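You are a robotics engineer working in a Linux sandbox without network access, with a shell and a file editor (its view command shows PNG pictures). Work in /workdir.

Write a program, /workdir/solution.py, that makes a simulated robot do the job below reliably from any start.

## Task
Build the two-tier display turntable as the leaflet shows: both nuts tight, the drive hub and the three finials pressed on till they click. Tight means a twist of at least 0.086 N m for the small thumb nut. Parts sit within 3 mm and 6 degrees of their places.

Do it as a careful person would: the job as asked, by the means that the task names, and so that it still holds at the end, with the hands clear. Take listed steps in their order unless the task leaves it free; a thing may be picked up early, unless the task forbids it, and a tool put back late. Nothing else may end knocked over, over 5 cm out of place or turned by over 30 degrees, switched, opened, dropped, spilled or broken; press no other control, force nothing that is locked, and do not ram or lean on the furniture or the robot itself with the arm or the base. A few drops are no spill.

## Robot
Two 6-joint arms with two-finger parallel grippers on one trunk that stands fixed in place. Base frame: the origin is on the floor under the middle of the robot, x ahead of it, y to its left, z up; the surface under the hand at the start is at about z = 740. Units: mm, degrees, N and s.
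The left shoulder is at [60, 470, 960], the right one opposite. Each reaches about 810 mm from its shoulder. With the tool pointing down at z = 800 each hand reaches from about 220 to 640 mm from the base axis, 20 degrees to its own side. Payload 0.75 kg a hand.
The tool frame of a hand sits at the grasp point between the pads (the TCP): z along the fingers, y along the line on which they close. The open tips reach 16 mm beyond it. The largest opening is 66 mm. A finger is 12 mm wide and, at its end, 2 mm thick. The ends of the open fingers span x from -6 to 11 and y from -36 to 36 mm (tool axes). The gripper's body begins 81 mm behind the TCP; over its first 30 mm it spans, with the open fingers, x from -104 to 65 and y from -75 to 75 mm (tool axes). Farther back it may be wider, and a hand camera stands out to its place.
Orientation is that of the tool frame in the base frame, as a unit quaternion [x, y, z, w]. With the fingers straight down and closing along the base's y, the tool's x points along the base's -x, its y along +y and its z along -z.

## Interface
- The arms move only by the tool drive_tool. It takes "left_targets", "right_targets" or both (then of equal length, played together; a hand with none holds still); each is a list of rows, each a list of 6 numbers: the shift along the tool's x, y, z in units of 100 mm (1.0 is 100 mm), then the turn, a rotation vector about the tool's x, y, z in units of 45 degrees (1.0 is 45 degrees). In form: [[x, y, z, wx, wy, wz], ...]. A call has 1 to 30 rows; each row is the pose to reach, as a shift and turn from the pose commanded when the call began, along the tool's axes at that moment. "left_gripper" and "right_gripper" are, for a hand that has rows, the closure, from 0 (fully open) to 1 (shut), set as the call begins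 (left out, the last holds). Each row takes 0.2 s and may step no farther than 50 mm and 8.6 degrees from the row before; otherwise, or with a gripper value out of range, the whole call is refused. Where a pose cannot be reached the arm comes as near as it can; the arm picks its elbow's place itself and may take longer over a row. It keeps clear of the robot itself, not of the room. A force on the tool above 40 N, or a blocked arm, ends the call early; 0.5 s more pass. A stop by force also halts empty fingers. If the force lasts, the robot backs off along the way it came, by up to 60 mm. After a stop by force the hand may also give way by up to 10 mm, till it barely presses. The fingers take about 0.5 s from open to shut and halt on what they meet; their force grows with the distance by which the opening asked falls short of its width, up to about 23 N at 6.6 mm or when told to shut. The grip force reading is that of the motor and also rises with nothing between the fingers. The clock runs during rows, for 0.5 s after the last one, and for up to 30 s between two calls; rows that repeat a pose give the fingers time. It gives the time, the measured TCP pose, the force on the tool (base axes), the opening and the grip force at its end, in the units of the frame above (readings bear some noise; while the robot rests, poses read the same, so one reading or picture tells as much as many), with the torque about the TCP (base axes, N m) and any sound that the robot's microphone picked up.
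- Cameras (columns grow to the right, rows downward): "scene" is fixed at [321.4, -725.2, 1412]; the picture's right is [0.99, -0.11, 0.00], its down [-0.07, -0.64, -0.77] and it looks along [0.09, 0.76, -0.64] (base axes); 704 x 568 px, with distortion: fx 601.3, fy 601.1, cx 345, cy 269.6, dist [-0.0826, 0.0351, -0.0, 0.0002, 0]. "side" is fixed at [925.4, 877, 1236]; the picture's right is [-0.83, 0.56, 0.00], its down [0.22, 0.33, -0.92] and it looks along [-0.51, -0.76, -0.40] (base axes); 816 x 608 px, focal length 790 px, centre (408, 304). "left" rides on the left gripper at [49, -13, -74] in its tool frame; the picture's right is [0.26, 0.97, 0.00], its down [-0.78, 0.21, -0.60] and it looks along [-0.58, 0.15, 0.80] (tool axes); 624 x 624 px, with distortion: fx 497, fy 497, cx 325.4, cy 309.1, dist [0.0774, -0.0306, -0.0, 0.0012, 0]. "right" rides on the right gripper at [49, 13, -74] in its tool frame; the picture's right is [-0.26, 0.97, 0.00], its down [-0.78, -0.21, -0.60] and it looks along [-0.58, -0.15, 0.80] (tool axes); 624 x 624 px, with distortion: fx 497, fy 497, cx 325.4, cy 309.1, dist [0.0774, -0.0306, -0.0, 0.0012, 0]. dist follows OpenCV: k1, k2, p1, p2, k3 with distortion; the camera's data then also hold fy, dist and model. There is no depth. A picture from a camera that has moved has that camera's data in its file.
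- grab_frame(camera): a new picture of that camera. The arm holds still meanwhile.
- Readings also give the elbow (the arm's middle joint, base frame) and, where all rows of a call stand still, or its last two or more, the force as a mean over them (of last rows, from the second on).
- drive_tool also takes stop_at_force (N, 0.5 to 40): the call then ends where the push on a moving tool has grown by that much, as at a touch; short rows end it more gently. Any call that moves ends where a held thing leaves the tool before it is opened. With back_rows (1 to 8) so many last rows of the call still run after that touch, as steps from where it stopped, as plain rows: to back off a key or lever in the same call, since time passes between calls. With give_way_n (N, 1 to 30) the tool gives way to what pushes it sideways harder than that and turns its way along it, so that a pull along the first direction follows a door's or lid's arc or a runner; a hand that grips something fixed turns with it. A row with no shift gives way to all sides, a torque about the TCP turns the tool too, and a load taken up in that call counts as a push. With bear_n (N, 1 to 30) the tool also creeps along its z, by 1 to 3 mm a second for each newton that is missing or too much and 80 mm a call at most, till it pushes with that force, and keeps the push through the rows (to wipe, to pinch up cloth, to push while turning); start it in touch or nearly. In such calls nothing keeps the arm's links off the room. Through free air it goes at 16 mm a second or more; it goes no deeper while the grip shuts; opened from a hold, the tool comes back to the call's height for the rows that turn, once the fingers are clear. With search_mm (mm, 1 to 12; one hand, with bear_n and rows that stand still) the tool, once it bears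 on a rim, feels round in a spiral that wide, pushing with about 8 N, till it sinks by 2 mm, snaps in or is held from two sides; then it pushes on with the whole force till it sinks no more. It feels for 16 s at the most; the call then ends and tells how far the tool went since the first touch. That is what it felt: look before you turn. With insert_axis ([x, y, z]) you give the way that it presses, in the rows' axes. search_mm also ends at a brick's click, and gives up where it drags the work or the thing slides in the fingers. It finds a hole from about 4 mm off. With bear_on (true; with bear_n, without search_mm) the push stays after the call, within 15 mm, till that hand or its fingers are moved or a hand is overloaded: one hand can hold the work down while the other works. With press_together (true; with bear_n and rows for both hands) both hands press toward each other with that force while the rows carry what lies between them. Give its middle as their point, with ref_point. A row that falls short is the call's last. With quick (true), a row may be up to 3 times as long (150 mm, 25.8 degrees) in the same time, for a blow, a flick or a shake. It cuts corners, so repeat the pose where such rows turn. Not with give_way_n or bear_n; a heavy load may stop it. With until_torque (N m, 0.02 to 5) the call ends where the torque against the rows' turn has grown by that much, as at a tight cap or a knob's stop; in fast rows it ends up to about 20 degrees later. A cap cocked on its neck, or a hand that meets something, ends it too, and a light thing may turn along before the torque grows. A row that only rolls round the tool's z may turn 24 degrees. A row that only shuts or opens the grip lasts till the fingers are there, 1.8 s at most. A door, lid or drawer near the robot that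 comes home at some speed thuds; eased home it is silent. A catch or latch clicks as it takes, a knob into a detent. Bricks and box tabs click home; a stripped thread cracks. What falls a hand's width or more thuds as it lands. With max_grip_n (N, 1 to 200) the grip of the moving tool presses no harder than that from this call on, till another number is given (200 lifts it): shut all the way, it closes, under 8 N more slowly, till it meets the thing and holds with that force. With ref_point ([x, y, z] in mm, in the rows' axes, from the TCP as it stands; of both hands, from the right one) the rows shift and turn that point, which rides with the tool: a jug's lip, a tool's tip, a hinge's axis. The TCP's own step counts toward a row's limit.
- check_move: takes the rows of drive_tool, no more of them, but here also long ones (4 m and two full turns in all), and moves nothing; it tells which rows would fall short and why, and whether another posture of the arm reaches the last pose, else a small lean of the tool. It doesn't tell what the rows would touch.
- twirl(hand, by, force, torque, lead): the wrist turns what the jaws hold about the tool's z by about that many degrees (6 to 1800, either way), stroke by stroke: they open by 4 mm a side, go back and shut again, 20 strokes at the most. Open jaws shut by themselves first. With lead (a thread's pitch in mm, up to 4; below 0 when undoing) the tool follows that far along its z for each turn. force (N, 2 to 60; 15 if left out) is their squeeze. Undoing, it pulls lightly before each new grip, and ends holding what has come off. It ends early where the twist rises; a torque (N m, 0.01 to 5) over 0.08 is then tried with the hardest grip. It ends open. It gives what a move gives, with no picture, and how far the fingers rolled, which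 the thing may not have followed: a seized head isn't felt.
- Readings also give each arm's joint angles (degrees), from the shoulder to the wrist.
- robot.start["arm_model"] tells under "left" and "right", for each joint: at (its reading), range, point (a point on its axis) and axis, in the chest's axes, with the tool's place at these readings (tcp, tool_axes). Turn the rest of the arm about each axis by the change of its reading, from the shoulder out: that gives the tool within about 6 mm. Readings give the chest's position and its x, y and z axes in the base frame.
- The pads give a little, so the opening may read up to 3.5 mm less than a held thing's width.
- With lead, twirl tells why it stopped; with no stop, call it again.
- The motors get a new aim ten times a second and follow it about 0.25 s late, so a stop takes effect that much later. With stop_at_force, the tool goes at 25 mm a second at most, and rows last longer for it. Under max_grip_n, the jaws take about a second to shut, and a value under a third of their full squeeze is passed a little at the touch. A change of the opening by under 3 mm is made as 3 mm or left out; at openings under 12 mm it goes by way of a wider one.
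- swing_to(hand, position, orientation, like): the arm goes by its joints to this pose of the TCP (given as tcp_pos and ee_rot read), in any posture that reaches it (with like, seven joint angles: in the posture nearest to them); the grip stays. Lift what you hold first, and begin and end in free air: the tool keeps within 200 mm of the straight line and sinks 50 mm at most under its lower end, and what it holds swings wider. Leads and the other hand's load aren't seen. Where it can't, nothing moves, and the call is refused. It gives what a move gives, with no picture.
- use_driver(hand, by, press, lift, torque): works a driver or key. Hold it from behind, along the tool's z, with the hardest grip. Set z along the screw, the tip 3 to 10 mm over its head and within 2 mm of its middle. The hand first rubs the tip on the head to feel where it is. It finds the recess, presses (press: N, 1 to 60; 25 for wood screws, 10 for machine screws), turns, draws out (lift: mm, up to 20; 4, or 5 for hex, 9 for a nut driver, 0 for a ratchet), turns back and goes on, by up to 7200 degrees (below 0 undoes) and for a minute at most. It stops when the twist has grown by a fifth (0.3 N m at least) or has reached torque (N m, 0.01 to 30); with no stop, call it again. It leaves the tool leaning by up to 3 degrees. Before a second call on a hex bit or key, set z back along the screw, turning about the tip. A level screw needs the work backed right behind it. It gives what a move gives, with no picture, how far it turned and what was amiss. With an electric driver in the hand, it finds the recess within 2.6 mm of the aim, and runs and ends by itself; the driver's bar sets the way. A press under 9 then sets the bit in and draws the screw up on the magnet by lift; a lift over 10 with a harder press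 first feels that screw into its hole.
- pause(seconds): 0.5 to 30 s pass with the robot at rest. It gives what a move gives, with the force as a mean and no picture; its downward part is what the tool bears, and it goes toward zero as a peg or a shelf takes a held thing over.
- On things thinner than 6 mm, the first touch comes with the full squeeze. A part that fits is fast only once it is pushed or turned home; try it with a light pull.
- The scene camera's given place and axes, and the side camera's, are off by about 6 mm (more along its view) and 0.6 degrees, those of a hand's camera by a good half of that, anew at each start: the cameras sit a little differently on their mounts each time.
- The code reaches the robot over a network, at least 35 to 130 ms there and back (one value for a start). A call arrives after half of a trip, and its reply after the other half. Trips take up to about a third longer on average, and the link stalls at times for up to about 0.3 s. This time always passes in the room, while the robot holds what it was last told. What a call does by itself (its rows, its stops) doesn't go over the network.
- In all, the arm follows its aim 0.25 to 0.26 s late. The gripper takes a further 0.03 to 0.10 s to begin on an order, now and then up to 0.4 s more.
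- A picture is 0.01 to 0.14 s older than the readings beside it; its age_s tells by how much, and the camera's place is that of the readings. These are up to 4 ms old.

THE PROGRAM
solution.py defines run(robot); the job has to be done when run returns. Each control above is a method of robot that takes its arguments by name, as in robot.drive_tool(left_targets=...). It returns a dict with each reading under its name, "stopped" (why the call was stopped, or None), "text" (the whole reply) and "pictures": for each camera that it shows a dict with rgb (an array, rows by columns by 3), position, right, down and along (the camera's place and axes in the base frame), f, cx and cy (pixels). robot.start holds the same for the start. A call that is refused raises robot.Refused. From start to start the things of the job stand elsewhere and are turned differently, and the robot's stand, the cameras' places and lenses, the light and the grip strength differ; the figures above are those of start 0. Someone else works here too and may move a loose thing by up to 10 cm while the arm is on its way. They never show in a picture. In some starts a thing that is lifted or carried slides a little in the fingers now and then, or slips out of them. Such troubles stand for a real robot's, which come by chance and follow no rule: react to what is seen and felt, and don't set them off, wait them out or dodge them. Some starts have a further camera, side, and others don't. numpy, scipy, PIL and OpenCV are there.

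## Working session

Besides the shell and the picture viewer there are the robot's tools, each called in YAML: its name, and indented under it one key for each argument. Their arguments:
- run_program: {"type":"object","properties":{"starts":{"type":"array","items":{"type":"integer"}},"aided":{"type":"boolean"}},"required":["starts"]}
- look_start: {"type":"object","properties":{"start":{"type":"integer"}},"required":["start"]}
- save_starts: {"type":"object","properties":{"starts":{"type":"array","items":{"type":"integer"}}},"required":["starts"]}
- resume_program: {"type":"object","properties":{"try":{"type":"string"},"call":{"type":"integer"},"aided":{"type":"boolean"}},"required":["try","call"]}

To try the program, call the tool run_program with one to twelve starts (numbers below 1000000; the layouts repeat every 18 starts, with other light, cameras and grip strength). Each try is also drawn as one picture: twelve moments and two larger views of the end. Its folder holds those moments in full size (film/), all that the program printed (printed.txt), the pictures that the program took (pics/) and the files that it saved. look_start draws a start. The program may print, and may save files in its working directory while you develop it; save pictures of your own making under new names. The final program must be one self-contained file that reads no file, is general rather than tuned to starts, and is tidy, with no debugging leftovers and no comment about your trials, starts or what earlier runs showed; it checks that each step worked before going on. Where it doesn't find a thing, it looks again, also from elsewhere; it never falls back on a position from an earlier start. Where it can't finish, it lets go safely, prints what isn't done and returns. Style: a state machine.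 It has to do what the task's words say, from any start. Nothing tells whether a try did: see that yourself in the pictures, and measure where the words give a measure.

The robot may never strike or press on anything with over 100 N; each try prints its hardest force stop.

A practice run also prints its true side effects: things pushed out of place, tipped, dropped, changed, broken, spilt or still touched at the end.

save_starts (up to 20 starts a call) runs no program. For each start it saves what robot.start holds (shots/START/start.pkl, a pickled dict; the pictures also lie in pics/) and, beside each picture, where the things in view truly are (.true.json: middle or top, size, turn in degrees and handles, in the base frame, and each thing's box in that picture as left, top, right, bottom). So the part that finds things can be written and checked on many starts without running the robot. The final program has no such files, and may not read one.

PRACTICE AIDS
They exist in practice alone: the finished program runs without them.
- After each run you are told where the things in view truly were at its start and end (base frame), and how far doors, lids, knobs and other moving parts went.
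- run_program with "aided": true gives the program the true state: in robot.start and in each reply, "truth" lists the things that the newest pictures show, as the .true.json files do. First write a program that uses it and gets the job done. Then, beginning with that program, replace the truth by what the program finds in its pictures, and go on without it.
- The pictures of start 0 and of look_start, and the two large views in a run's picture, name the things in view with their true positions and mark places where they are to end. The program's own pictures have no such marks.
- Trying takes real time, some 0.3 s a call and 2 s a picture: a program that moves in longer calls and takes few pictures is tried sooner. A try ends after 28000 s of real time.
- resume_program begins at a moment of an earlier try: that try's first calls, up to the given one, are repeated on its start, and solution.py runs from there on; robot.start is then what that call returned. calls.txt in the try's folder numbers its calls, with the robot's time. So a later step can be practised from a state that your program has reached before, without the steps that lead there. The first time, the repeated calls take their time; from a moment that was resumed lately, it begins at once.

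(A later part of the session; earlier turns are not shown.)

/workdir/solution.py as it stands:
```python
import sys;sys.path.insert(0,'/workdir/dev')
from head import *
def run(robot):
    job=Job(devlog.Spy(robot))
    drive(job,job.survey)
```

```bash
cd /workdir; export OMP_NUM_THREADS=1; python dev/build.py /workdir/solution.py; cp solution.py bak/solution_055.py; cat src/HEAD.txt; cat src/m_job.py
```

```text
unused: []
undefined: []
2781 lines
"""Builds the two-tier display turntable in the order of its leaflet.

The hand cameras find each part by fitting a model of its shape to the picture, and the same fits calibrate the arms.
A planner picks the arm and the grasp for each part, and a state machine (Job, at the end of this file) picks, places,
screws and presses, checks every step by sight, touch or sound, and makes good what went wrong.
"""
from l_work import *  # dev

# ---------------------------------------------------------------------------
# The job, as a state machine
# ---------------------------------------------------------------------------

PATIENCE = 24
# Torques on a nut in N m, and the strokes of one grip that tighten it, as an angle and the torque that ends them.
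SNUG, TIGHT, FIRM = 0.055, 0.092, 0.145
TIGHTEN = [(28, TIGHT), (28, FIRM), (28, FIRM)]
NUT_GRIP, PITCH = np.array([0.8, 0.0, 13.5]), 0.7
# For pressing a part: the height of a point on its axis, how far from that the finger tips stay, and their opening.
PRESSES = {HUB: (14.64, 0.0, 0), FINIAL: (10.0, 8.45, 6)}
GRIP_PRESS, TIP_PRESS = 20, 31
# Parts that can be knocked out of their slots until another kind of part covers them.
COVERS = {MOTOR: NUT, HUB: PLATTER, BRACKET: PLATTER, ROLLER: PLATTER, PILLAR: TIER, TIER: FINIAL, FINIAL: None}


def press_way(slot):
    """Which way to press. On a finial it leans toward the middle of the tier, so that the platter does not tip."""
    inward = unit((slot.parent.pose - slot.pose)[:3, 3] * [1, 1, 0])
    return 0.1 * (slot.kind is FINIAL) * inward - UP


class Job(Workplace):
    """Each state is a method that returns the next state, or None at the end."""

    def __init__(self, robot):
        super().__init__(robot)
        self.views, self.doubted, self.move, self.thing, self.hint = [], [], None, None, None
        self.progress, self.fruitless, self.searched, self.unsure = 0, 0, False, False

    @property
    def clicks(self):
        """How many parts were heard to click home, less those heard to pop loose."""
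        return sum(arm.clicks for arm in self.arms)

    def survey(self):
        """Looks over the table, and finds where each camera sits from the fingers."""
        for arm in self.arms:
            self.park(arm)
        for arm in self.arms:
            views = list(self.sweep_table(arm, shift(*polar(4 * self.fruitless, 25 * self.fruitless))))
            arm.listed_mount = median_pose([view.listed_mount for view in views])
            arm.mount = arm.finger_mount = fit_fingers(arm, views)
            self.views += [arm.register(view) for view in views]
        return self.calibrate

    def calibrate(self):
        """Finds the errors of the arms from views of the base and the upper tier."""
        found = [find_large(self.views, kind) for kind in (BASE, TIER)]
        if not all(found):
            return self.choose
        base, tier = landmarks = [Thing(kind, fit.pose) for kind, (_, fit) in zip((BASE, TIER), found)]
        for arm in self.arms[::-1]:
            self.views += self.circle_landmarks(arm, landmarks)
        for reach in (90, 12):
            sightings = sight_landmarks(self.views, landmarks, reach)
            for arm in self.arms:
                arm.balance = mat_balance([sighting for sighting in sightings if sighting[0].arm is arm])
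            adjust(self.arms, landmarks, sightings)
            for view in self.views:
                view.arm.register(view)
        base.slot = Slot(BASE, None, base.pose, 0)
        self.scene.things, self.scene.ground = [base, tier], Ground(base.pose)
        return self.take_stock

    def take_stock(self):
        self.scene.scan(self.views, self.views, True)
        self.views = []
        return self.choose

    def choose(self):
        """Takes up the first step of the leaflet that is not done."""
        checkpoint(self)  # dev
        progress = sum(bool(thing.slot) + thing.fast for thing in self.scene.things)
        self.fruitless = 0 if progress > self.progress else self.fruitless + 1
        self.move, self.progress = None, max(progress, self.progress)
        if not self.fruitless:
            self.scene.failures.clear()
        if self.fruitless > PATIENCE:
            return self.finish
        if not self.scene.things:
            self.fruitless += PATIENCE // 3
            return self.survey
        if any([arm.has_heard('pop') for arm in self.arms]):
            print('A pressed part has popped loose, and is pressed again.')
            self.unsure = True
            for thing in self.scene.placed(FINIAL if self.scene.placed(PLATTER) else HUB):
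                thing.fast = False
        if self.unsure:
            return self.inspect
        if self.doubted:
            return self.check
        self.thing = next((thing for thing in self.scene.things if thing.vague), None)
        if self.thing:
            return self.examine
        if self.scene.missing() and not self.searched:
            return self.search
        for kind, *_ in STEPS:
            if kind in self.skip: continue  # dev
            self.thing = next((thing for thing in self.scene.placed(kind) if not thing.fast), None)
            if self.thing:
                return self.screw if kind is NUT else self.press
            slots, loose = self.scene.open_slots(kind), self.scene.loose(kind)
            if slots and not loose:
                self.fruitless += PATIENCE // 2
                return self.search
            if slots:
                careful, tight = (Planner(self.scene, self.arms, gap) for gap in (CLEAR, GRAZING))
                self.move = careful.look_ahead(kind) or careful.advance(loose, slots) or tight.advance(loose, slots)
                if self.move is None:
                    log('NO PLAN', kind.name)  # dev
                    self.fruitless += PATIENCE // 4
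                    self.thing = loose[self.fruitless % len(loose)]
                    return self.examine
                return self.preview if kind in (HUB, PLATTER, TIER) and self.move.slot.final else self.approach
        return self.finish
    skip = ()  # dev

    def lose(self, thing):
        """Takes a part as missing, to be looked for near where it last was."""
        log('LOSE', thing.kind.name, thing.centre.round())  # dev
        self.scene.forget(thing)
        self.doubted = [other for other in self.doubted if other in self.scene.things]
        self.hint, self.searched = thing.centre, False
        self.unsure |= thing.slot is not None

    def search(self):
        """Looks for the missing parts."""
        for series in self.search_rounds(self.hint):
            views = []
            for view in series:
                views.append(view)
                self.scene.scan([view], views, False)
                if not self.scene.missing():
                    break
            if self.scene.missing() and views:
                self.scene.scan(views, views, True)
            if not self.scene.missing():
                break
        self.hint, self.searched = None, True
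        return self.choose

    def examine(self):
        """Looks closely, from several sides, at a part that lies oddly, showed faintly, or could not be taken."""
        thing, self.thing.vague = self.thing, False
        views = list(self.views_of(thing, False))
        if thing.kind in (PLATTER, TIER):
            seen = any([self.scene.relocate(view, thing) for view in views])
        else:
            seen = self.scene.study(views, thing)
        if not seen:
            self.scene.phantoms.append(thing.centre)
            self.lose(thing)
        return self.choose

    def preview(self):
        """Looks at a slot from where the hand will be, as the part in the hand will hide it."""
        move, parent = self.move, self.move.slot.parent
        goal = best_goal(move.arm, move, inv(move.grasp.pose), self.scene.heights(move.thing))
        if goal is not None:
            self.travel(move.arm, shift(z=move.slot.entry + 20) @ goal @ move.grasp.pose, FULL_OPENING)
            view = move.arm.look()
            self.scene.anchor(view, parent)
            if parent.kind is not PLATTER:
                self.scene.verify(view, parent)
        return self.approach

    def approach(self):
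        """Hovers over the part and comes down to it, looking whether it still lies as planned."""
        move, arm, thing = self.move, self.move.arm, self.move.thing
        opening = widest_opening(self.scene.heights(thing), move.tool, move.grasp.width)
        self.travel(arm, move.tool @ shift(z=-HOVER), opening)
        along = move.tool[:3, 2]
        above = min(apply(move.tool, TIP) @ along - (apply(thing.pose, thing.kind.shape.corners) @ along).min() + 5, 24)
        for stops in ((HOVER - 10, above), ()):
            expected = thing.pose
            seen = self.scene.relocate(arm.look(), thing)
            distance, angle = thing.kind.miss(thing.pose, expected)
            if not seen:
                self.scene.phantoms.append(thing.centre)
                self.scene.failures.append((arm, move.tool))
                self.lose(thing)
            if not seen or distance > 5 or angle > 8:
                arm.step(move.tool @ shift(z=-HOVER))
                return self.choose
            move.tool, move.origin.offset = thing.pose @ inv(expected) @ move.tool, thing.pose
            if stops or distance > 1.2:
                arm.approach(move.tool, TIP, along, stops or (above,), 1.2)
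        return self.grip

    def grip(self):
        """Shuts the fingers on the part and draws it out of where it lies."""
        move, arm, thing = self.move, self.move.arm, self.move.thing
        along = move.tool[:3, 2]
        if all(arm.creep(move.tool, TIP, along, 8) > 2.5 for _ in range(2)):
            return self.drop_grasp
        log('grip at', np.round(arm.error(move.tool, TIP, along), 2))  # dev
        arm.jaws(0)
        log('gripped', arm.width, move.grasp.width)  # dev
        move.held = shift(y=-apply(inv(arm.pose) @ move.tool, TIP)[1]) @ inv(arm.pose) @ thing.pose
        if not move.holding:
            return self.drop_grasp
        arm.payload = thing.kind.mass
        if thing.kind in SEATS and arm.creep(shift(z=14) @ arm.pose, move.point, UP, 3.5, 7.5) > 4:
            return self.drop_grasp
        arm.shift_by(25 * UP)
        return self.carry

    def drop_grasp(self):
        """Gives up a grasp that does not work, leaving the part where it lies."""
        log('DROP GRASP')  # dev
        self.scene.failures.append((self.move.arm, self.move.tool))
        self.move.thing.vague = True
        return self.withdraw

    def withdraw(self):
        """Opens the fingers and draws them back."""
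        arm, move = self.active, self.move
        arm.payload = 0.0
        if move:
            move.held = None
            arm.relax()
            arm.jaws(widest_opening(self.scene.heights(move.thing), arm.pose, move.grasp.width))
        arm.shift_by(-arm.pose[:3, 2] * HOVER)
        return self.choose

    def carry(self):
        """Takes the held part to above its slot, or back where it came from if it won't go there."""
        move, arm, thing = self.move, self.move.arm, self.move.thing
        heights = self.scene.heights(thing)
        move.goal = best_goal(arm, move, move.held, heights) if move.tries < 4 else None
        if move.goal is None and move.slot is not move.origin:
            log('PUT BACK', move.tries)  # dev
            move.slot, move.tries = move.origin, 0
            self.scene.failures.append((arm, move.tool))
            return self.carry
        if move.goal is None:
            thing.pose = shift(*(move.slot.pose - arm.pose @ move.held)[:2, 3]) @ arm.pose @ move.held
            move.goal = shift(z=self.scene.floor - thing.bottom) @ thing.pose
            move.slot.offset = move.goal
        self.travel(arm, shift(z=move.slot.entry + 16) @ move.target, carried=move)
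        return self.aim

    def aim(self):
        """Looks at the held part and its slot, and lines them up."""
        move, arm, thing = self.move, self.move.arm, self.move.thing
        for stops in ((11, 5), (2,)):
            view, expected = arm.look(), move.held
            fit = fit_held(view, thing.kind, view.tool @ expected)
            if not move.holding:
                return self.recover
            if fit.score > 0.3:
                move.held = inv(view.tool) @ thing.kind.nearest(fit.pose, view.tool @ expected)
            log('held', round(fit.score, 2), to_twist(move.held @ inv(expected)))  # dev
            thing.pose = view.tool @ move.held
            adrift = self.scene.anchor(view, move.slot.parent, thing) is False
            if adrift and move.slot.final and not self.scene.failures:
                move.tries, self.unsure = 4, True
                return self.carry
            move.goal = thing.kind.nearest(move.slot.pose, move.goal)
            cramped = move.slot.final and arm.room(shift(z=move.slot.entry) @ move.target) < -1
            if cramped or thing.kind.miss(move.held, expected)[1] > 6:
                move.tries += 0.5
                return self.carry
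            tolerance = 0.7 if stops == (2,) and move.slot.entry else 2.5
            arm.approach(self.dithered(), move.point, -UP, move.slot.entry + np.array(stops), tolerance)
        return self.insert

    def dithered(self):
        """The target of the move; after the second try, a little to one side of it."""
        tries = self.move.tries
        return shift(*polar(0.9 * (tries >= 2), 100 * self.fruitless + 180 * tries)) @ self.move.target

    def insert(self):
        """Lowers the part into its slot, and lifts it again where it is held up."""
        move, arm, kind = self.move, self.move.arm, self.move.thing.kind
        rest, force = 4.5 * (kind is NUT and move.slot.final) - 0.8, 7.5 if move.slot.final else 2.5
        left = rest + arm.creep(shift(z=rest) @ self.dithered(), move.point, -UP, 3.5, force)
        log('inserted', np.round(arm.error(move.target, move.point, -UP), 2))  # dev
        entered = left < move.slot.entry - 3
        if entered and kind in PRESSES:
            move.thing.fast = arm.press(move.target, move.point, press_way(move.slot), GRIP_PRESS)
            return self.release
        if left < move.slot.leeway or not move.slot.entry or move.tries >= (2 if entered else 5):
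            return self.release
        log('BLOCKED', round(left, 1))  # dev
        show(arm.look(), [(kind.shape, arm.pose @ move.held)], 'blocked')  # dev
        move.tries += 1
        arm.creep(shift(z=move.slot.entry + 2) @ move.target, move.point, UP, 4, 7.5)
        arm.step(shift(z=move.slot.entry + 16) @ move.target)
        return self.aim if move.tries < 4 else self.carry

    def release(self):
        """Lets go of the part."""
        move, thing = self.move, self.move.thing
        thing.pose = move.arm.pose @ move.held
        if move.slot.final:
            thing.slot, thing.pose = move.slot, shift(*(move.slot.pose - thing.pose)[:2, 3]) @ thing.pose
            self.doubted.append(thing)
            self.unsure |= thing.kind in (ROLLER, PILLAR, FINIAL) and not self.scene.open_slots(thing.kind)
        self.withdraw()
        return self.check if move.slot.final else self.choose

    def check(self):
        """Looks closely whether a part is in its slot. One that stands proud of it counts as loose again."""
        thing, seen = self.doubted[-1], None
        large = thing.kind in (PLATTER, TIER)
        for view in self.views_of(thing, self.move and not large):
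            self.scene.anchor(view, thing.slot.parent, thing)
            expected = thing.pose
            if self.scene.gauge(view, thing, thing.slot) or large and self.scene.relocate(view, thing):
                if self.scene.seat(thing, thing.slot):
                    self.doubted.pop()
                    return self.choose
                seen, thing.pose = thing.pose, expected
        log('NOT SEATED', seen is not None)  # dev
        if seen is None or thing.kind in STANDS_PROUD or self.scene.bears(thing):
            self.lose(thing)
        else:
            thing.pose, thing.slot, thing.fast = seen, None, False
            self.doubted = [other for other in self.doubted if other.slot]
        return self.choose

    def inspect(self):
        """Looks over the build from several sides: it may have been pushed, or parts knocked out of it."""
        scene, self.unsure = self.scene, False
        roots = scene.placed(BASE) + scene.placed(PLATTER)
        unseen = [thing for kind, cover in COVERS.items() if not scene.placed(cover) for thing in scene.placed(kind)]
        for view in self.look_around(np.mean([thing.centre for thing in unseen + roots], axis=0), 230, 3):
            if all([scene.anchor(view, root) for root in roots]):
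                unseen = [thing for thing in unseen if not scene.verify(view, thing)]
                if not unseen:
                    break
        self.doubted += [thing for thing in unseen if thing not in self.doubted]
        return self.choose

    def views_of(self, thing, from_here):
        if from_here:
            yield self.active.look()
        yield from self.look_around(thing.centre, 130 + 1.2 * thing.kind.shape.radius, 3)

    def screw(self):
        """Runs a nut down its stud until it is seated and has withstood the twist in three more grips.

        Pads that slip roll off the nut sideways, so the hand grips anew when it has strayed. A hand that has to
        lean climbs off the nut unless it keeps to short strokes in which the pads lie flat on it.
        """
        nut, stalls = self.thing, 0
        for roll, swing in ((-150, 300), (-25, 70)):
            arm, tool = stance(self.arms, nut.centre, NUT_GRIP, [roll], 24, self.scene.heights(nut))
            if tilt_of(tool) < 11:
                break
        self.travel(arm, tool @ shift(z=-HOVER), 26)
        for grips in range(6000 // swing):
            if grips % 3 == 0:
                view = arm.look()
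                if not self.scene.anchor(view, nut.slot.parent, nut):
                    self.unsure = True
                    break
                if not grips:
                    self.scene.verify(view, nut)
            height = max(nut.pose[2, 3] - nut.slot.pose[2, 3], 0)
            nut.pose = shift(z=height) @ nut.slot.pose
            tool = shift(*(nut.centre - apply(tool, NUT_GRIP))) @ tool
            if not grips:
                arm.approach(tool, NUT_GRIP, tool[:3, 2], (HOVER - 10, 14), 1.2)
            arm.settle(tool, NUT_GRIP, 1.0)
            arm.jaws(0)
            if arm.width < 10:
                self.lose(nut)
                break
            start, gripped = arm.q[5], arm.pose
            stalled = [arm.twist(*stroke) for stroke in (TIGHTEN if stalls else [(swing, SNUG)])
                       if arm.error(gripped, NUT_GRIP, UP)[1] < 2]
            stalls = stalls + 1 if any(stalled) else 0
            nut.pose = shift(z=-PITCH * abs(arm.q[5] - start) / 360) @ nut.pose
            log('stroke', grips, round(height, 2), stalls > 0, stalls, arm.width, round(abs(arm.q[5] - start)), ''.join('-S'[s] for s in stalled), arm.reply[arm.side + '_grip_force'])  # dev
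            arm.jaws(24)
            if stalls == 4:
                return self.check_nut
            arm.roll(roll)
        return self.withdraw

    def check_nut(self):
        """Looks whether a nut that withstands the twist is down on the motor's ear."""
        nut, heights = self.thing, []
        self.withdraw()
        for view in self.views_of(nut, True):
            self.scene.anchor(view, nut.slot.parent, nut)
            if self.scene.gauge(view, nut, nut.slot):
                heights.append(nut.pose[2, 3] - nut.slot.pose[2, 3])
            if heights and min(heights) < 1.5:
                nut.pose, nut.fast = nut.slot.pose, True
                break
        return self.choose

    def press(self):
        """Presses a part home with the finger tips.

        One that is down and does not yield is home already if a click was heard that no other part accounts for.
        """
        thing = self.thing
        height, reach, opening = PRESSES[thing.kind]
        tip, heights = TIP + reach * UP, self.scene.heights(thing)
        arm, tool = stance(self.arms, apply(thing.pose, height * UP), tip, [-90, 90], opening, heights)
        self.travel(arm, shift(z=30) @ tool, opening)
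        view = arm.look()
        self.scene.anchor(view, thing.slot.parent, thing)
        if not self.scene.verify(view, thing):
            self.doubted.append(thing)
            return self.choose
        tool = shift(*(apply(thing.pose, height * UP) - apply(tool, tip))) @ tool
        arm.approach(tool, tip, -UP, (20, 9, 3), 0.7)
        arm.creep(shift(z=-1.5) @ tool, tip, -UP, 3)
        down = (thing.pose - thing.slot.pose)[2, 3] < 0.8 and self.fruitless > 0
        spare_click = self.clicks > sum(other.fast for other in self.scene.things if other.kind in PRESSES)
        thing.fast = arm.press(tool, tip, press_way(thing.slot), TIP_PRESS) or down and spare_click
        self.unsure = not thing.fast
        arm.relax()
        arm.shift_by(30 * UP)
        self.doubted.append(thing)
        return self.choose

    def recover(self):
        """Goes on after a move was cut short or a part was lost."""
        arm, move = self.active, self.move
        log('RECOVER')  # dev
        self.fruitless, self.unsure = self.fruitless + 1, True
        if self.fruitless > 1.5 * PATIENCE:
            return self.report
        if arm is None:
            return self.choose
        arm.relax()
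        if move is None or move.held is None:
            return self.drop_grasp if move else self.withdraw
        arm.jaws(0)
        move.thing.pose = arm.pose @ move.held
        if not move.holding:
            self.lose(move.thing)
            return self.withdraw
        if norm((move.thing.pose - move.origin.pose)[:3, 3]) < 8 or move.slot is move.origin and move.tries >= 2:
            return self.drop_grasp
        move.tries += 1
        arm.shift_by(15 * UP)
        return self.carry

    def finish(self):
        """Takes the hands clear of the work."""
        if self.active:
            self.park(self.active)
        return self.report

    def report(self):
        left = {kind: kind.count - sum(thing.fast for thing in self.scene.all(kind)) for kind, *_ in STEPS}
        for kind in filter(left.get, left):
            print(f'Not done: {left[kind]} of {kind.count} {kind.name} parts are not in place and fast.')
        if not any(left.values()):
            print(f'Done: all parts are in place, both nuts withstood {TIGHT} N m, and {self.clicks} parts clicked.')


def run(robot):
    job = Job(robot)
    state = job.survey
    while state:
        try:
            state = state()
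        except (Stopped, robot.Refused, ValueError, cv2.error) as trouble:
            print(f'{state.__name__} was cut short: {trouble}')
            state = job.recover
```

```bash
cd /workdir; cat src/l_work.py; cat dev/z1.py; cat dev/z2.py
```

```text
from k_plan import *  # dev

# ---------------------------------------------------------------------------
# Moves that the states share
# ---------------------------------------------------------------------------


class Workplace:
    """The two arms and the table. One arm works while the other one is parked."""

    def __init__(self, robot):
        self.arms = [Arm(robot, 'left'), Arm(robot, 'right')]
        self.scene, self.active = Scene(), None

    def travel(self, arm, pose, opening=None, carried=None):
        if self.active not in (None, arm):
            self.park(self.active)
        self.active = arm
        if arm.aim is arm.q:
            arm.relax()
        load = carried and apply(carried.held, carried.thing.kind.skin)
        heights = self.scene.heights(carried and carried.thing)
        arm.sweep(route(arm, pose, heights, max(arm.width, opening or 0), load), opening, 0.7 if carried else 1.0)

    def park(self, arm):
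        self.active = arm
        self.travel(arm, shift(330, -470 * arm.sign, 1010) @ TOOL_DOWN, FULL_OPENING)
        self.active = None

    def look_at(self, arm, target, distance, wanted_slant=25):
        """A view of a point from about that far, or None where the arm can't get one."""
        heights = self.scene.heights()
        for reach in (distance, 1.2 * distance, 1.5 * distance, 0.8 * distance):
            poses = viewpoints(arm, target, reach, heights)
            if len(poses):
                effort = np.abs(arm.joints(poses) - arm.q).max(1)
                cost = np.abs(slant(arm, poses) - wanted_slant) + 0.15 * effort
                self.travel(arm, poses[cost.argmin()], FULL_OPENING)
                return arm.look()
        return None

    def nearer_arm(self, point):
        return min(self.arms, key=lambda arm: norm(point - arm.shoulder) - 60 * (arm is self.active))

    def sweep_table(self, arm, aside):
        """Views of an arm's half of the table from high up; aside shifts the grid that they look at."""
        for x, y in ((380, 590), (590, 590), (590, 350), (380, 350), (380, 110), (590, 110)):
            view = self.look_at(arm, apply(aside, [x, -y * arm.sign, TABLE_TOP]), 350)
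            if view:
                yield view

    def sweep_area(self, arm, columns, rows, distance):
        """Views of a grid of points on an arm's side of the work area."""
        low, high = WORK_AREA + [[0.3 * distance], [-0.3 * distance]]
        for k, y in enumerate(np.linspace(low[1], high[1], rows)):
            for x in np.linspace(low[0], high[0], columns)[::(-1)**k]:
                point = apply(self.scene.ground.base, [x, y, -PLATE])
                view = self.look_at(arm, point, distance) if point[1] * arm.sign < 0 else None
                if view:
                    yield view

    def look_around(self, point, distance, count):
        """Views of a point from different sides."""
        arm, heights, sides = self.nearer_arm(point), self.scene.heights(), []
        for reach in (distance, 1.3 * distance, 1.7 * distance):
            poses = viewpoints(arm, point, reach, heights)
            while len(poses) > 5 and len(sides) < count:
                axes = poses[:, :3, :3] @ arm.mount[:3, 2]
                cost = np.abs(slant(arm, poses) - 33) + 0.1 * np.abs(arm.joints(poses) - arm.q).max(1)
                best = (cost + sum(np.maximum(250 * (axes @ side) - 170, 0) for side in sides)).argmin()
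                sides.append(axes[best])
                self.travel(arm, poses[best], FULL_OPENING)
                yield arm.look()

    def search_rounds(self, hint):
        """Series of views in which to look for missing parts: near a point first, then all over the table."""
        if hint is not None:
            ring = [self.scene.ground.within(hint + [*polar(85, angle), 0], 40) for angle in range(45, 360, 90)]
            yield self.look_around(self.scene.ground.within(hint, 40) + 10 * UP, 230, 3)
            yield (view for point in ring for view in self.look_around(point, 250, 1))
        for columns, rows, distance in ((2, 5, 320), (3, 6, 250)):
            for arm in sorted(self.arms, key=lambda arm: arm is not self.active):
                yield self.sweep_area(arm, columns, rows, distance)

    def circle_landmarks(self, arm, landmarks):
        """Views of some landmarks from postures that differ as much as can be."""
        heights = self.scene.heights()
        options = [(pose, thing, far) for thing in landmarks for far in (190, 250, 320, 400)
                   for pose in viewpoints(arm, thing.centre, far, heights) if slant(arm, pose) < 58]
        joints = arm.joints(np.array([pose for pose, _, _ in options]))
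        worth = np.array([(1 if thing.kind is BASE else 0.6) * 250 / max(far, 250) for _, thing, far in options])
        worth *= (0.5 + 0.5 * ramp(joints[:, 2], 35, 55)) * (np.abs(joints[:, 5]) < 120)
        chosen = [int(worth.argmax())]
        while len(chosen) < 8:
            apart = np.linalg.norm((joints[:, None] - joints[chosen]) * [3, 2, 1, 2, 1, 1], axis=2)
            chosen.append(int((apart.min(1) * worth).argmax()))
        while chosen:
            k = min(chosen, key=lambda k: np.abs(joints[k] - arm.q).max())
            chosen.remove(k)
            self.travel(arm, options[k][0], FULL_OPENING)
            yield arm.look()
from t import *
import re,j_scene,h_find
devlog.S['loud']=False
runs=sorted(r for n in ('046','047','051','053') for r in glob.glob(f'runs/{n}_*'))
num=lambda s:[float(x) for x in re.findall(r'-?\d+\.?\d*',s)]
out=[]
for r in runs[int(sys.argv[1])::2]:
    L=open(r+'/log.txt').read().splitlines()
    D={}
    with open(r+'/dumps.pkl','rb') as f:
        try:
            while 1:
                d=pickle.load(f);D[d[1]]=d
        except EOFError: pass
    ck=None
    for l in L:
        m=re.match(r'\[(\d+) \d+s \d+r\] +(\S+)(.*)',l)
        if not m: continue
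        n,w,rest=int(m[1]),m[2],m[3]
        if w=='plan': ck=n;kind=rest.split()[0];final='True' in rest;c=np.array(num(rest)[:3]);first=None;tries=0
        elif w=='held':
            vn=n
            if first is None: first=num(rest)[1:4]
        elif w=='anchor': az=num(rest)[4]
        elif w=='inserted' and final and kind in('motor','bracket','roller','nut','hub'):
            tries+=1
            if tries>1: continue
            job=devlog.restore(f'{r}/ck/{ck:04d}.pkl');sc=job.scene
            th=min(sc.loose(*PARTS),key=lambda t:norm(t.centre-c));th.pose=D[vn][4]
            v=lview(f'{r}/views/{vn:04d}.pkl',job.arms);base=sc.all(BASE)[0]
            sc.anchor(v,base,th);p0=base.pose
            group,others=sc.stack(base,th);small=v.shrunk(2.2/v.scale_at(th.centre))
            f0=small.fit(group,p0,doubt(p0,[3,3,0.01,.3,.3,1.5]),(2,1.3,1.2),others)
            f1=small.fit(group,p0,doubt(p0,[3,3,3,.3,.3,1.5]),(3,2,1.3,1.2),others)
            sig=np.sqrt(inv(f1.information)[2,2])
            out.append(dict(run=r[5:],n=n,kind=kind,side=v.arm.side,ins=num(rest)[0],az=az,z0=p0[2,3]-base.slot.pose[2,3],z1=f1.pose[2,3]-base.slot.pose[2,3],s0=f0.score,s1=f1.score,sig=sig,first=first,d=(f1.pose-p0)[:3,3]))
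pickle.dump(out,open(f'/tmp/z1_{sys.argv[1]}.pkl','wb'))
import pickle,numpy as np,collections
np.set_printoptions(suppress=True,precision=1,linewidth=200)
o=pickle.load(open('/tmp/z1_0.pkl','rb'))+pickle.load(open('/tmp/z1_1.pkl','rb'))
G=collections.defaultdict(list)
for d in o: G[d['run'],d['side']].append(d)
rows=[]
for k in sorted(G):
    g=[d for d in G[k] if d['kind'] in('motor','bracket','roller') and d['ins']<4]
    if len(g)<3: continue
    f=lambda key:np.array([d[key] for d in g])
    nb=sum(d['ins']>(9 if d['kind']=='nut' else 5) for d in G[k])
    print(k[0],k[1][0],len(g),'blk',nb,'ins %.1f±%.1f'%(f('ins').mean(),f('ins').std()),'z0 %.1f'%f('z0').mean(),'z1 %.1f±%.1f'%(f('z1').mean(),f('z1').std()),'ds %.3f'%(f('s1')-f('s0')).mean(),'sig %.2f'%f('sig').mean(),'held',np.median(f('first'),0))
    rows+=[(d['ins'],d['z1']-d['az'],d['first'][2]) for d in g]
R=np.array(rows);print(np.corrcoef(R.T).round(2).tolist(),R[:,0].std(),(R[:,0]-R[:,1]).std(),R.mean(0))
```

run_program:
  starts: [91,92,93,94,95,96,97,98]

```text
start 91: the program ran to its end; ended at 1586 s after 1146 calls; force stops 0; side effects: none; picture: runs/055_start91/film.png
truly, at the start (base frame, mm): green gear motor middle [310.0, 14.0, 767.0], turned 179.0 degrees; roller bracket middle [357.0, 77.0, 766.0], turned 162.0 degrees; orange roller middle [365.0, -65.0, 762.0], turned 6.0 degrees; roller bracket middle [295.0, 329.0, 766.0], turned -164.0 degrees; orange roller middle [365.0, -123.0, 762.0], turned 6.0 degrees; roller bracket middle [296.0, 425.0, 766.0], turned -82.0 degrees; orange roller middle [365.0, -181.0, 762.0], turned 6.0 degrees; roller bracket middle [344.0, 252.0, 766.0], turned -143.0 degrees; orange roller middle [365.0, -239.0, 762.0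], turned 6.0 degrees; black platter middle [517.0, 432.0, 767.0], turned -13.0 degrees; pillar middle [505.0, -60.0, 788.0], turned -90.0 degrees; pillar middle [505.0, -110.0, 788.0], turned -90.0 degrees; pillar middle [505.0, -160.0, 788.0], turned -90.0 degrees; white upper tier middle [595.0, -220.0, 771.0], turned -90.0 degrees; small thumb nut middle [436.0, -326.0, 755.0], turned -45.0 degrees; small thumb nut middle [543.0, -317.0, 755.0], turned -23.0 degrees
truly, at the end (base frame, mm): green gear motor middle [490.0, 65.0, 779.0], turned -90.0 degrees; roller bracket middle [538.0, 42.0, 778.0], turned 135.0 degrees; orange roller middle [442.0, 137.0, 791.0], turned 89.0 degrees; roller bracket middle [442.0, 42.0, 778.0], turned -135.0 degrees; orange roller middle [538.0, 42.0, 791.0], turned -145.0 degrees; roller bracket middle [442.0, 138.0, 778.0], turned -45.0 degrees; orange roller middle [538.0, 138.0, 791.0], turned -45.0 degrees; roller bracket middle [538.0, 138.0, 778.0], turned -135.0 degrees; orange roller middle [442.0, 43.0, 791.0], turned -45.0 degrees; black platter middle [490.0, 91.0, 813.0], turned -120.0 degrees; pillar middle [490.0, 144.0, 848.0], turned -75.0 degrees; pillar middle [446.0, 65.0, 848.0], turned -62.0 degrees; pillar middle [536.0, 66.0, 848.0], turned -169.0 degrees; white upper tier middle [490.0, 92.0, 883.0], turned 1.0 degrees; small thumb nut middle [519.0, 76.0, 787.0], turned 152.0 degrees; small thumb nut middle [461.0, 76.0, 787.0], turned 87.0 degrees
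Done: all parts are in place, both nuts withstood 0.092 N m, and 4 parts clicked.

start 92: the program ran to its end; ended at 1479 s after 1149 calls; force stops 0; side effects: none; picture: runs/055_start92/film.png
truly, at the start (base frame, mm): green gear motor middle [540.0, -36.0, 767.0], turned -90.0 degrees; roller bracket middle [242.0, 32.0, 766.0], turned 30.0 degrees; orange roller middle [315.0, -15.0, 762.0], turned 174.0 degrees; roller bracket middle [340.0, 509.0, 766.0], turned -2.0 degrees; orange roller middle [315.0, -73.0, 762.0], turned 174.0 degrees; roller bracket middle [271.0, 388.0, 766.0], turned -174.0 degrees; orange roller middle [315.0, -131.0, 762.0], turned 174.0 degrees; roller bracket middle [307.0, 288.0, 766.0], turned 88.0 degrees; orange roller middle [315.0, -189.0, 762.0], turned 174.0 degrees; black platter middle [534.0, 397.0, 771.0], turned 158.0 degrees; pillar middle [455.0, -10.0, 788.0], turned -90.0 degrees; pillar middle [455.0, -60.0, 788.0], turned -90.0 degrees; pillar middle [455.0, -110.0, 788.0], turned -90.0 degrees; white upper tier middle [545.0, -170.0, 771.0], turned -90.0 degrees; small thumb nut middle [376.0, 11.0, 755.0], turned 146.0 degrees; small thumb nut middle [391.0, -22.0, 755.0], turned 8.0 degrees
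truly, at the end (base frame, mm): green gear motor middle [439.0, 115.0, 779.0], turned -91.0 degrees; roller bracket middle [489.0, 188.0, 778.0], turned 45.0 degrees; orange roller middle [488.0, 187.0, 791.0], turned 134.0 degrees; roller bracket middle [392.0, 92.0, 778.0], turned -135.0 degrees; orange roller middle [488.0, 91.0, 791.0], turned -137.0 degrees; roller bracket middle [392.0, 189.0, 778.0], turned 135.0 degrees; orange roller middle [393.0, 188.0, 791.0], turned 45.0 degrees; roller bracket middle [487.0, 91.0, 778.0], turned 134.0 degrees; orange roller middle [392.0, 93.0, 791.0], turned 135.0 degrees; black platter middle [441.0, 140.0, 813.0], turned 118.0 degrees; pillar middle [485.0, 112.0, 848.0], turned -93.0 degrees; pillar middle [442.0, 192.0, 848.0], turned -62.0 degrees; pillar middle [395.0, 116.0, 848.0], turned -88.0 degrees; white upper tier middle [441.0, 140.0, 883.0], turned -2.0 degrees; small thumb nut middle [468.0, 126.0, 787.0], turned 140.0 degrees; small thumb nut middle [411.0, 126.0, 787.0], turned 48.0 degrees
Done: all parts are in place, both nuts withstood 0.092 N m, and 4 parts clicked.

start 93: the program ran to its end; ended at 1614 s after 1239 calls; force stops 0; side effects: none; picture: runs/055_start93/film.png
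truly, at the start (base frame, mm): green gear motor middle [644.0, 144.0, 767.0], turned 69.0 degrees; roller bracket middle [316.0, 148.0, 766.0], turned -68.0 degrees; orange roller middle [365.0, -15.0, 762.0], turned -178.0 degrees; roller bracket middle [297.0, 478.0, 766.0], turned 58.0 degrees; orange roller middle [365.0, -73.0, 762.0], turned -178.0 degrees; roller bracket middle [410.0, 597.0, 749.0], turned 5.0 degrees; orange roller middle [365.0, -131.0, 762.0], turned -178.0 degrees; roller bracket middle [395.0, 306.0, 766.0], turned 173.0 degrees; orange roller middle [365.0, -189.0, 762.0], turned -178.0 degrees; black platter middle [564.0, 464.0, 768.0], turned 142.0 degrees; pillar middle [505.0, -10.0, 788.0], turned -90.0 degrees; pillar middle [505.0, -60.0, 788.0], turned -90.0 degrees; pillar middle [505.0, -110.0, 788.0], turned -90.0 degrees; white upper tier middle [595.0, -170.0, 771.0], turned -90.0 degrees; small thumb nut middle [463.0, -31.0, 755.0], turned -156.0 degrees; small thumb nut middle [360.0, 151.0, 755.0], turned 19.0 degrees
truly, at the end (base frame, mm): green gear motor middle [490.0, 115.0, 779.0], turned -90.0 degrees; roller bracket middle [441.0, 188.0, 778.0], turned -45.0 degrees; orange roller middle [441.0, 189.0, 791.0], turned -135.0 degrees; roller bracket middle [538.0, 189.0, 778.0], turned 45.0 degrees; orange roller middle [538.0, 92.0, 791.0], turned -136.0 degrees; roller bracket middle [537.0, 92.0, 778.0], turned 135.0 degrees; orange roller middle [538.0, 188.0, 791.0], turned 130.0 degrees; roller bracket middle [441.0, 93.0, 778.0], turned -135.0 degrees; orange roller middle [442.0, 93.0, 791.0], turned -44.0 degrees; black platter middle [490.0, 141.0, 813.0], turned 120.0 degrees; pillar middle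 [490.0, 193.0, 848.0], turned -73.0 degrees; pillar middle [535.0, 115.0, 848.0], turned -90.0 degrees; pillar middle [445.0, 115.0, 848.0], turned -87.0 degrees; white upper tier middle [490.0, 141.0, 883.0], turned 0.0 degrees; small thumb nut middle [518.0, 126.0, 787.0], turned -116.0 degrees; small thumb nut middle [461.0, 127.0, 787.0], turned -13.0 degrees
Done: all parts are in place, both nuts withstood 0.092 N m, and 4 parts clicked.

start 94: the program ran to its end; ended at 1429 s after 1149 calls; force stops 0; side effects: none; picture: runs/055_start94/film.png
truly, at the start (base frame, mm): green gear motor middle [540.0, 64.0, 767.0], turned -90.0 degrees; roller bracket middle [584.0, 257.0, 766.0], turned -67.0 degrees; orange roller middle [315.0, 85.0, 762.0], turned 177.0 degrees; roller bracket middle [410.0, 432.0, 766.0], turned -56.0 degrees; orange roller middle [315.0, 27.0, 762.0], turned 177.0 degrees; roller bracket middle [277.0, 342.0, 766.0], turned 90.0 degrees; orange roller middle [315.0, -31.0, 762.0], turned 177.0 degrees; roller bracket middle [327.0, 648.0, 766.0], turned -173.0 degrees; orange roller middle [315.0, -89.0, 762.0], turned 177.0 degrees; black platter middle [471.0, 609.0, 766.0], turned 10.0 degrees; pillar middle [455.0, 90.0, 788.0], turned -90.0 degrees; pillar middle [455.0, 40.0, 788.0], turned -90.0 degrees; pillar middle [455.0, -10.0, 788.0], turned -90.0 degrees; white upper tier middle [545.0, -70.0, 771.0], turned -90.0 degrees; small thumb nut middle [408.0, 88.0, 755.0], turned -23.0 degrees; small thumb nut middle [356.0, -70.0, 755.0], turned 6.0 degrees
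truly, at the end (base frame, mm): green gear motor middle [440.0, 215.0, 779.0], turned -90.0 degrees; roller bracket middle [488.0, 288.0, 778.0], turned -135.0 degrees; orange roller middle [392.0, 192.0, 791.0], turned 130.0 degrees; roller bracket middle [487.0, 193.0, 778.0], turned -45.0 degrees; orange roller middle [489.0, 289.0, 791.0], turned 135.0 degrees; roller bracket middle [391.0, 289.0, 778.0], turned 135.0 degrees; orange roller middle [392.0, 289.0, 791.0], turned -138.0 degrees; roller bracket middle [392.0, 192.0, 778.0], turned 45.0 degrees; orange roller middle [488.0, 192.0, 791.0], turned -137.0 degrees; black platter middle [440.0, 241.0, 813.0], turned 0.0 degrees; pillar middle [396.0, 214.0, 848.0], turned -88.0 degrees; pillar middle [440.0, 292.0, 848.0], turned -74.0 degrees; pillar middle [486.0, 215.0, 848.0], turned -75.0 degrees; white upper tier middle [440.0, 241.0, 883.0], turned 0.0 degrees; small thumb nut middle [468.0, 226.0, 787.0], turned -12.0 degrees; small thumb nut middle [411.0, 226.0, 787.0], turned 104.0 degrees
Done: all parts are in place, both nuts withstood 0.092 N m, and 4 parts clicked.

start 95: the program ran to its end; ended at 1835 s after 1364 calls; force stops 0; side effects: none; picture: runs/055_start95/film.png
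truly, at the start (base frame, mm): green gear motor middle [658.0, 217.0, 767.0], turned -109.0 degrees; roller bracket middle [362.0, 123.0, 766.0], turned -180.0 degrees; orange roller middle [365.0, 35.0, 762.0], turned -176.0 degrees; roller bracket middle [361.0, 581.0, 766.0], turned 108.0 degrees; orange roller middle [365.0, -23.0, 762.0], turned -176.0 degrees; roller bracket middle [442.0, 311.0, 766.0], turned -23.0 degrees; orange roller middle [365.0, -81.0, 762.0], turned -176.0 degrees; roller bracket middle [326.0, 432.0, 766.0], turned 150.0 degrees; orange roller middle [365.0, -139.0, 762.0], turned -176.0 degrees; black platter middle [562.0, 517.0, 768.0], turned 34.0 degrees; pillar middle [505.0, 40.0, 788.0], turned -90.0 degrees; pillar middle [505.0, -10.0, 788.0], turned -90.0 degrees; pillar middle [505.0, -60.0, 788.0], turned -90.0 degrees; white upper tier middle [595.0, -120.0, 771.0], turned -90.0 degrees; small thumb nut middle [343.0, 184.0, 755.0], turned 15.0 degrees; small thumb nut middle [358.0, -176.0, 755.0], turned 52.0 degrees
truly, at the end (base frame, mm): green gear motor middle [490.0, 165.0, 779.0], turned -90.0 degrees; roller bracket middle [441.0, 142.0, 778.0], turned -135.0 degrees; orange roller middle [441.0, 142.0, 791.0], turned -42.0 degrees; roller bracket middle [441.0, 239.0, 778.0], turned 135.0 degrees; orange roller middle [538.0, 238.0, 791.0], turned -45.0 degrees; roller bracket middle [538.0, 238.0, 778.0], turned -135.0 degrees; orange roller middle [538.0, 142.0, 791.0], turned -135.0 degrees; roller bracket middle [537.0, 142.0, 778.0], turned -45.0 degrees; orange roller middle [442.0, 238.0, 791.0], turned 45.0 degrees; black platter middle [491.0, 190.0, 813.0], turned -1.0 degrees; pillar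 middle [536.0, 163.0, 848.0], turned -79.0 degrees; pillar middle [492.0, 242.0, 848.0], turned -71.0 degrees; pillar middle [446.0, 164.0, 848.0], turned 6.0 degrees; white upper tier middle [491.0, 190.0, 883.0], turned -1.0 degrees; small thumb nut middle [461.0, 176.0, 787.0], turned 60.0 degrees; small thumb nut middle [518.0, 176.0, 787.0], turned 59.0 degrees
carry was cut short: stopped in row 1 (left hand): the held thing left the tool; the commanded pose is now the measured one
Done: all parts are in place, both nuts withstood 0.092 N m, and 4 parts clicked.

start 96: the program ran to its end; ended at 1575 s after 1222 calls; force stops 0; side effects: none; picture: runs/055_start96/film.png
truly, at the start (base frame, mm): green gear motor middle [590.0, -36.0, 767.0], turned -90.0 degrees; roller bracket middle [420.0, 281.0, 766.0], turned 178.0 degrees; orange roller middle [365.0, -15.0, 762.0], turned 133.0 degrees; roller bracket middle [321.0, 337.0, 766.0], turned 74.0 degrees; orange roller middle [365.0, -73.0, 762.0], turned 133.0 degrees; roller bracket middle [336.0, 260.0, 766.0], turned -61.0 degrees; orange roller middle [365.0, -131.0, 762.0], turned 133.0 degrees; roller bracket middle [308.0, 476.0, 766.0], turned 116.0 degrees; orange roller middle [365.0, -189.0, 762.0], turned 133.0 degrees; black platter middle [503.0, 403.0, 771.0], turned 95.0 degrees; pillar middle [505.0, -10.0, 788.0], turned -90.0 degrees; pillar middle [505.0, -60.0, 788.0], turned -90.0 degrees; pillar middle [505.0, -110.0, 788.0], turned -90.0 degrees; white upper tier middle [595.0, -170.0, 771.0], turned -90.0 degrees; small thumb nut middle [466.0, -117.0, 755.0], turned -65.0 degrees; small thumb nut middle [285.0, -49.0, 755.0], turned 65.0 degrees
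truly, at the end (base frame, mm): green gear motor middle [490.0, 115.0, 779.0], turned -90.0 degrees; roller bracket middle [538.0, 92.0, 778.0], turned 136.0 degrees; orange roller middle [538.0, 188.0, 791.0], turned -44.0 degrees; roller bracket middle [538.0, 188.0, 778.0], turned 46.0 degrees; orange roller middle [441.0, 188.0, 791.0], turned 46.0 degrees; roller bracket middle [441.0, 91.0, 778.0], turned -135.0 degrees; orange roller middle [538.0, 91.0, 791.0], turned -134.0 degrees; roller bracket middle [441.0, 188.0, 778.0], turned 135.0 degrees; orange roller middle [442.0, 92.0, 791.0], turned 135.0 degrees; black platter middle [490.0, 139.0, 813.0], turned 121.0 degrees; pillar middle [535.0, 113.0, 848.0], turned -90.0 degrees; pillar middle [489.0, 191.0, 848.0], turned -87.0 degrees; pillar middle [445.0, 112.0, 848.0], turned -149.0 degrees; white upper tier middle [489.0, 138.0, 883.0], turned 1.0 degrees; small thumb nut middle [461.0, 126.0, 787.0], turned -59.0 degrees; small thumb nut middle [519.0, 126.0, 787.0], turned 104.0 degrees
Done: all parts are in place, both nuts withstood 0.092 N m, and 4 parts clicked.

start 97: the program ran to its end; ended at 1533 s after 1176 calls; force stops 0; side effects: none; picture: runs/055_start97/film.png
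truly, at the start (base frame, mm): green gear motor middle [639.0, 219.0, 767.0], turned -77.0 degrees; roller bracket middle [313.0, 508.0, 766.0], turned -49.0 degrees; orange roller middle [365.0, 35.0, 762.0], turned -173.0 degrees; roller bracket middle [455.0, 351.0, 766.0], turned 131.0 degrees; orange roller middle [365.0, -23.0, 762.0], turned -173.0 degrees; roller bracket middle [296.0, 290.0, 766.0], turned 72.0 degrees; orange roller middle [365.0, -81.0, 762.0], turned -173.0 degrees; roller bracket middle [578.0, 333.0, 766.0], turned -92.0 degrees; orange roller middle [365.0, -139.0, 762.0], turned -173.0 degrees; black platter middle [551.0, 515.0, 768.0], turned -157.0 degrees; pillar middle [505.0, 40.0, 788.0], turned -90.0 degrees; pillar middle [505.0, -10.0, 788.0], turned -90.0 degrees; pillar middle [505.0, -60.0, 788.0], turned -90.0 degrees; white upper tier middle [595.0, -120.0, 771.0], turned -90.0 degrees; small thumb nut middle [310.0, 15.0, 755.0], turned -73.0 degrees; small thumb nut middle [434.0, 39.0, 755.0], turned 31.0 degrees
truly, at the end (base frame, mm): green gear motor middle [489.0, 165.0, 779.0], turned -90.0 degrees; roller bracket middle [442.0, 142.0, 778.0], turned -135.0 degrees; orange roller middle [539.0, 238.0, 791.0], turned 134.0 degrees; roller bracket middle [442.0, 239.0, 778.0], turned 135.0 degrees; orange roller middle [441.0, 142.0, 791.0], turned 135.0 degrees; roller bracket middle [538.0, 142.0, 778.0], turned 135.0 degrees; orange roller middle [443.0, 238.0, 791.0], turned -135.0 degrees; roller bracket middle [538.0, 238.0, 778.0], turned -135.0 degrees; orange roller middle [538.0, 141.0, 791.0], turned -135.0 degrees; black platter middle [490.0, 191.0, 813.0], turned 120.0 degrees; pillar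 middle [445.0, 165.0, 848.0], turned -76.0 degrees; pillar middle [491.0, 243.0, 848.0], turned -76.0 degrees; pillar middle [535.0, 165.0, 848.0], turned -89.0 degrees; white upper tier middle [490.0, 191.0, 883.0], turned 0.0 degrees; small thumb nut middle [518.0, 176.0, 787.0], turned -49.0 degrees; small thumb nut middle [461.0, 176.0, 787.0], turned 22.0 degrees
Done: all parts are in place, both nuts withstood 0.092 N m, and 4 parts clicked.

start 98: the program ran to its end; ended at 1437 s after 1081 calls; force stops 0; side effects: none; picture: runs/055_start98/film.png
truly, at the start (base frame, mm): green gear motor middle [590.0, 114.0, 767.0], turned -90.0 degrees; roller bracket middle [619.0, 384.0, 766.0], turned 107.0 degrees; orange roller middle [365.0, 135.0, 762.0], turned -170.0 degrees; roller bracket middle [364.0, 335.0, 766.0], turned 81.0 degrees; orange roller middle [365.0, 77.0, 762.0], turned -170.0 degrees; roller bracket middle [372.0, 516.0, 766.0], turned -170.0 degrees; orange roller middle [365.0, 19.0, 762.0], turned -170.0 degrees; roller bracket middle [352.0, 573.0, 766.0], turned -54.0 degrees; orange roller middle [365.0, -39.0, 762.0], turned -170.0 degrees; black platter middle [499.0, 676.0, 765.0], turned 98.0 degrees; pillar middle [505.0, 140.0, 788.0], turned -90.0 degrees; pillar middle [505.0, 90.0, 788.0], turned -90.0 degrees; pillar middle [505.0, 40.0, 788.0], turned -90.0 degrees; white upper tier middle [595.0, -20.0, 771.0], turned -90.0 degrees; small thumb nut middle [297.0, 305.0, 755.0], turned -16.0 degrees; small thumb nut middle [366.0, 178.0, 755.0], turned -127.0 degrees
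truly, at the end (base frame, mm): green gear motor middle [490.0, 264.0, 779.0], turned -90.0 degrees; roller bracket middle [539.0, 242.0, 778.0], turned 135.0 degrees; orange roller middle [539.0, 338.0, 791.0], turned -52.0 degrees; roller bracket middle [539.0, 338.0, 778.0], turned 45.0 degrees; orange roller middle [443.0, 337.0, 791.0], turned 47.0 degrees; roller bracket middle [442.0, 338.0, 778.0], turned 135.0 degrees; orange roller middle [540.0, 241.0, 791.0], turned 49.0 degrees; roller bracket middle [442.0, 241.0, 778.0], turned -135.0 degrees; orange roller middle [443.0, 242.0, 791.0], turned -45.0 degrees; black platter middle [491.0, 290.0, 813.0], turned 0.0 degrees; pillar middle [536.0, 264.0, 848.0], turned -78.0 degrees; pillar middle [491.0, 342.0, 848.0], turned -61.0 degrees; pillar middle [446.0, 265.0, 848.0], turned -73.0 degrees; white upper tier middle [491.0, 290.0, 883.0], turned 0.0 degrees; small thumb nut middle [519.0, 276.0, 787.0], turned -21.0 degrees; small thumb nut middle [462.0, 276.0, 787.0], turned -127.0 degrees
Done: all parts are in place, both nuts withstood 0.092 N m, and 4 parts clicked.
```

View /workdir/runs/055_start95/film.png

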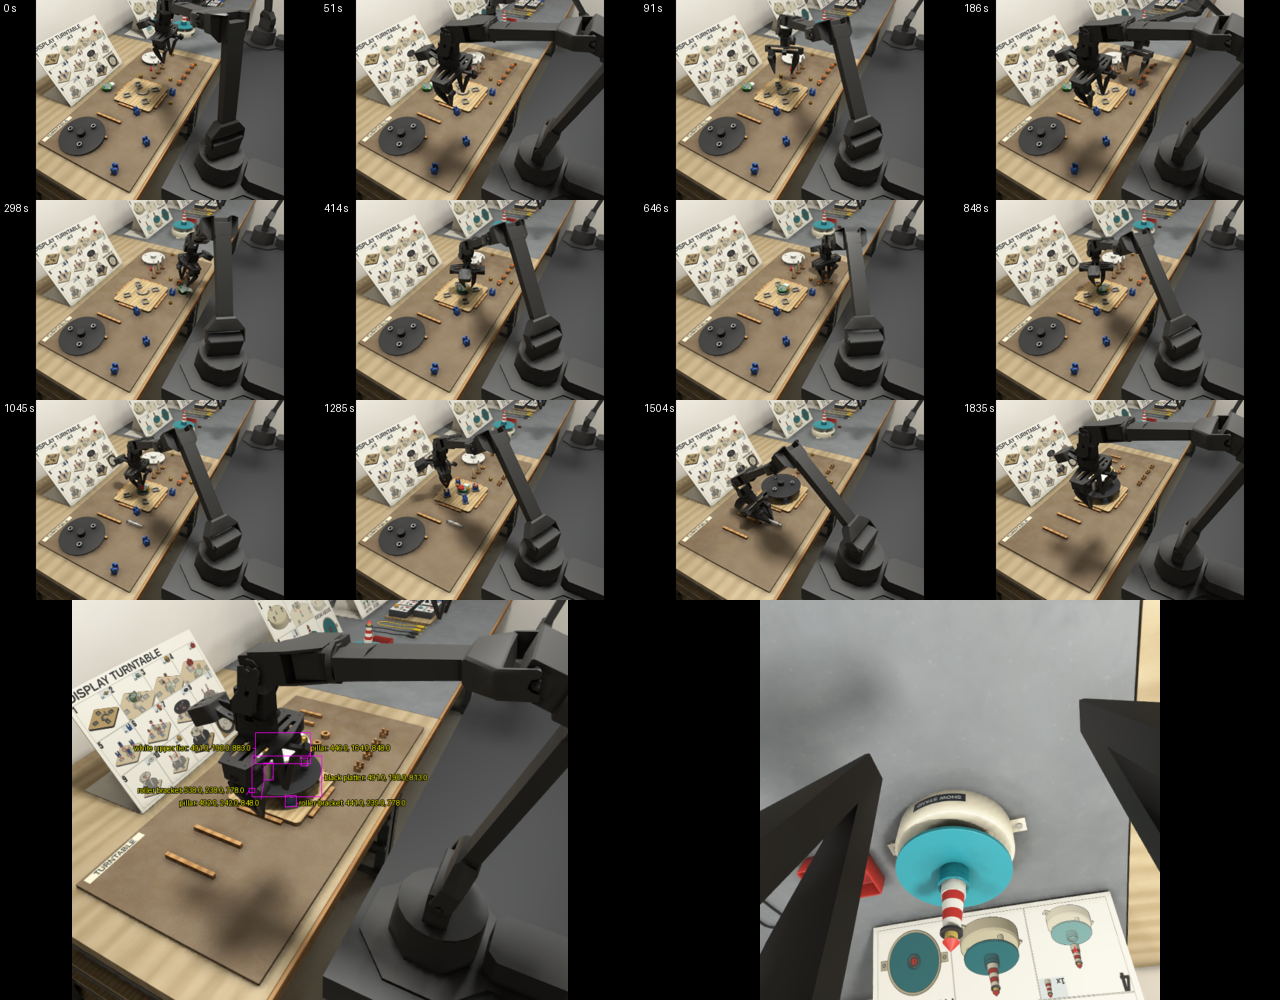

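```bash
cd /workdir; ls runs/055_start95 runs/055_start95/film; ls runs/055_start95/pics | wc -l; grep -n "left the tool" runs/055_start95/calls.txt | cut -c1-300; df -h /workdir | tail -1
```

```text
runs/055_start95:
calls.txt
film
film.png
pics
printed.txt
solution.py

runs/055_start95/film:
00_0s.png
01_51s.png
02_91s.png
03_186s.png
04_298s.png
05_414s.png
06_646s.png
07_848s.png
08_1045s.png
09_1285s.png
10_1504s.png
11_1835s.png
414
/dev/vda        252G   30G   53G  36% /
```

```bash
cd /workdir; ls runs/055_start95/pics | tail -6; cat > dev/last.py <<'E'
import sys,glob
from PIL import Image,ImageDraw
runs=sorted(r for n in sys.argv[1:] for r in glob.glob(f'/workdir/runs/{n}_*'))
W=400
im=Image.new('RGB',(4*W,W*((len(runs)+3)//4)))
for i,r in enumerate(runs):
    p=sorted(glob.glob(r+'/pics/*.png')+glob.glob(r+'/pics/*.jpg'),key=lambda s:int(s.split('/')[-1].split('_')[0]))[-1]
    t=Image.open(p).convert('RGB').resize((W,W),Image.LANCZOS)
    ImageDraw.Draw(t).text((4,4),r.split('/')[-1]+' '+p.split('/')[-1],fill=(255,255,0))
    im.paste(t,(i%4*W,i//4*W))
im.save('/tmp/last.png')
E
python dev/last.py 055
```

```text
987_left.json
987_left.png
996_left.json
996_left.png
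999_left.json
999_left.png
```

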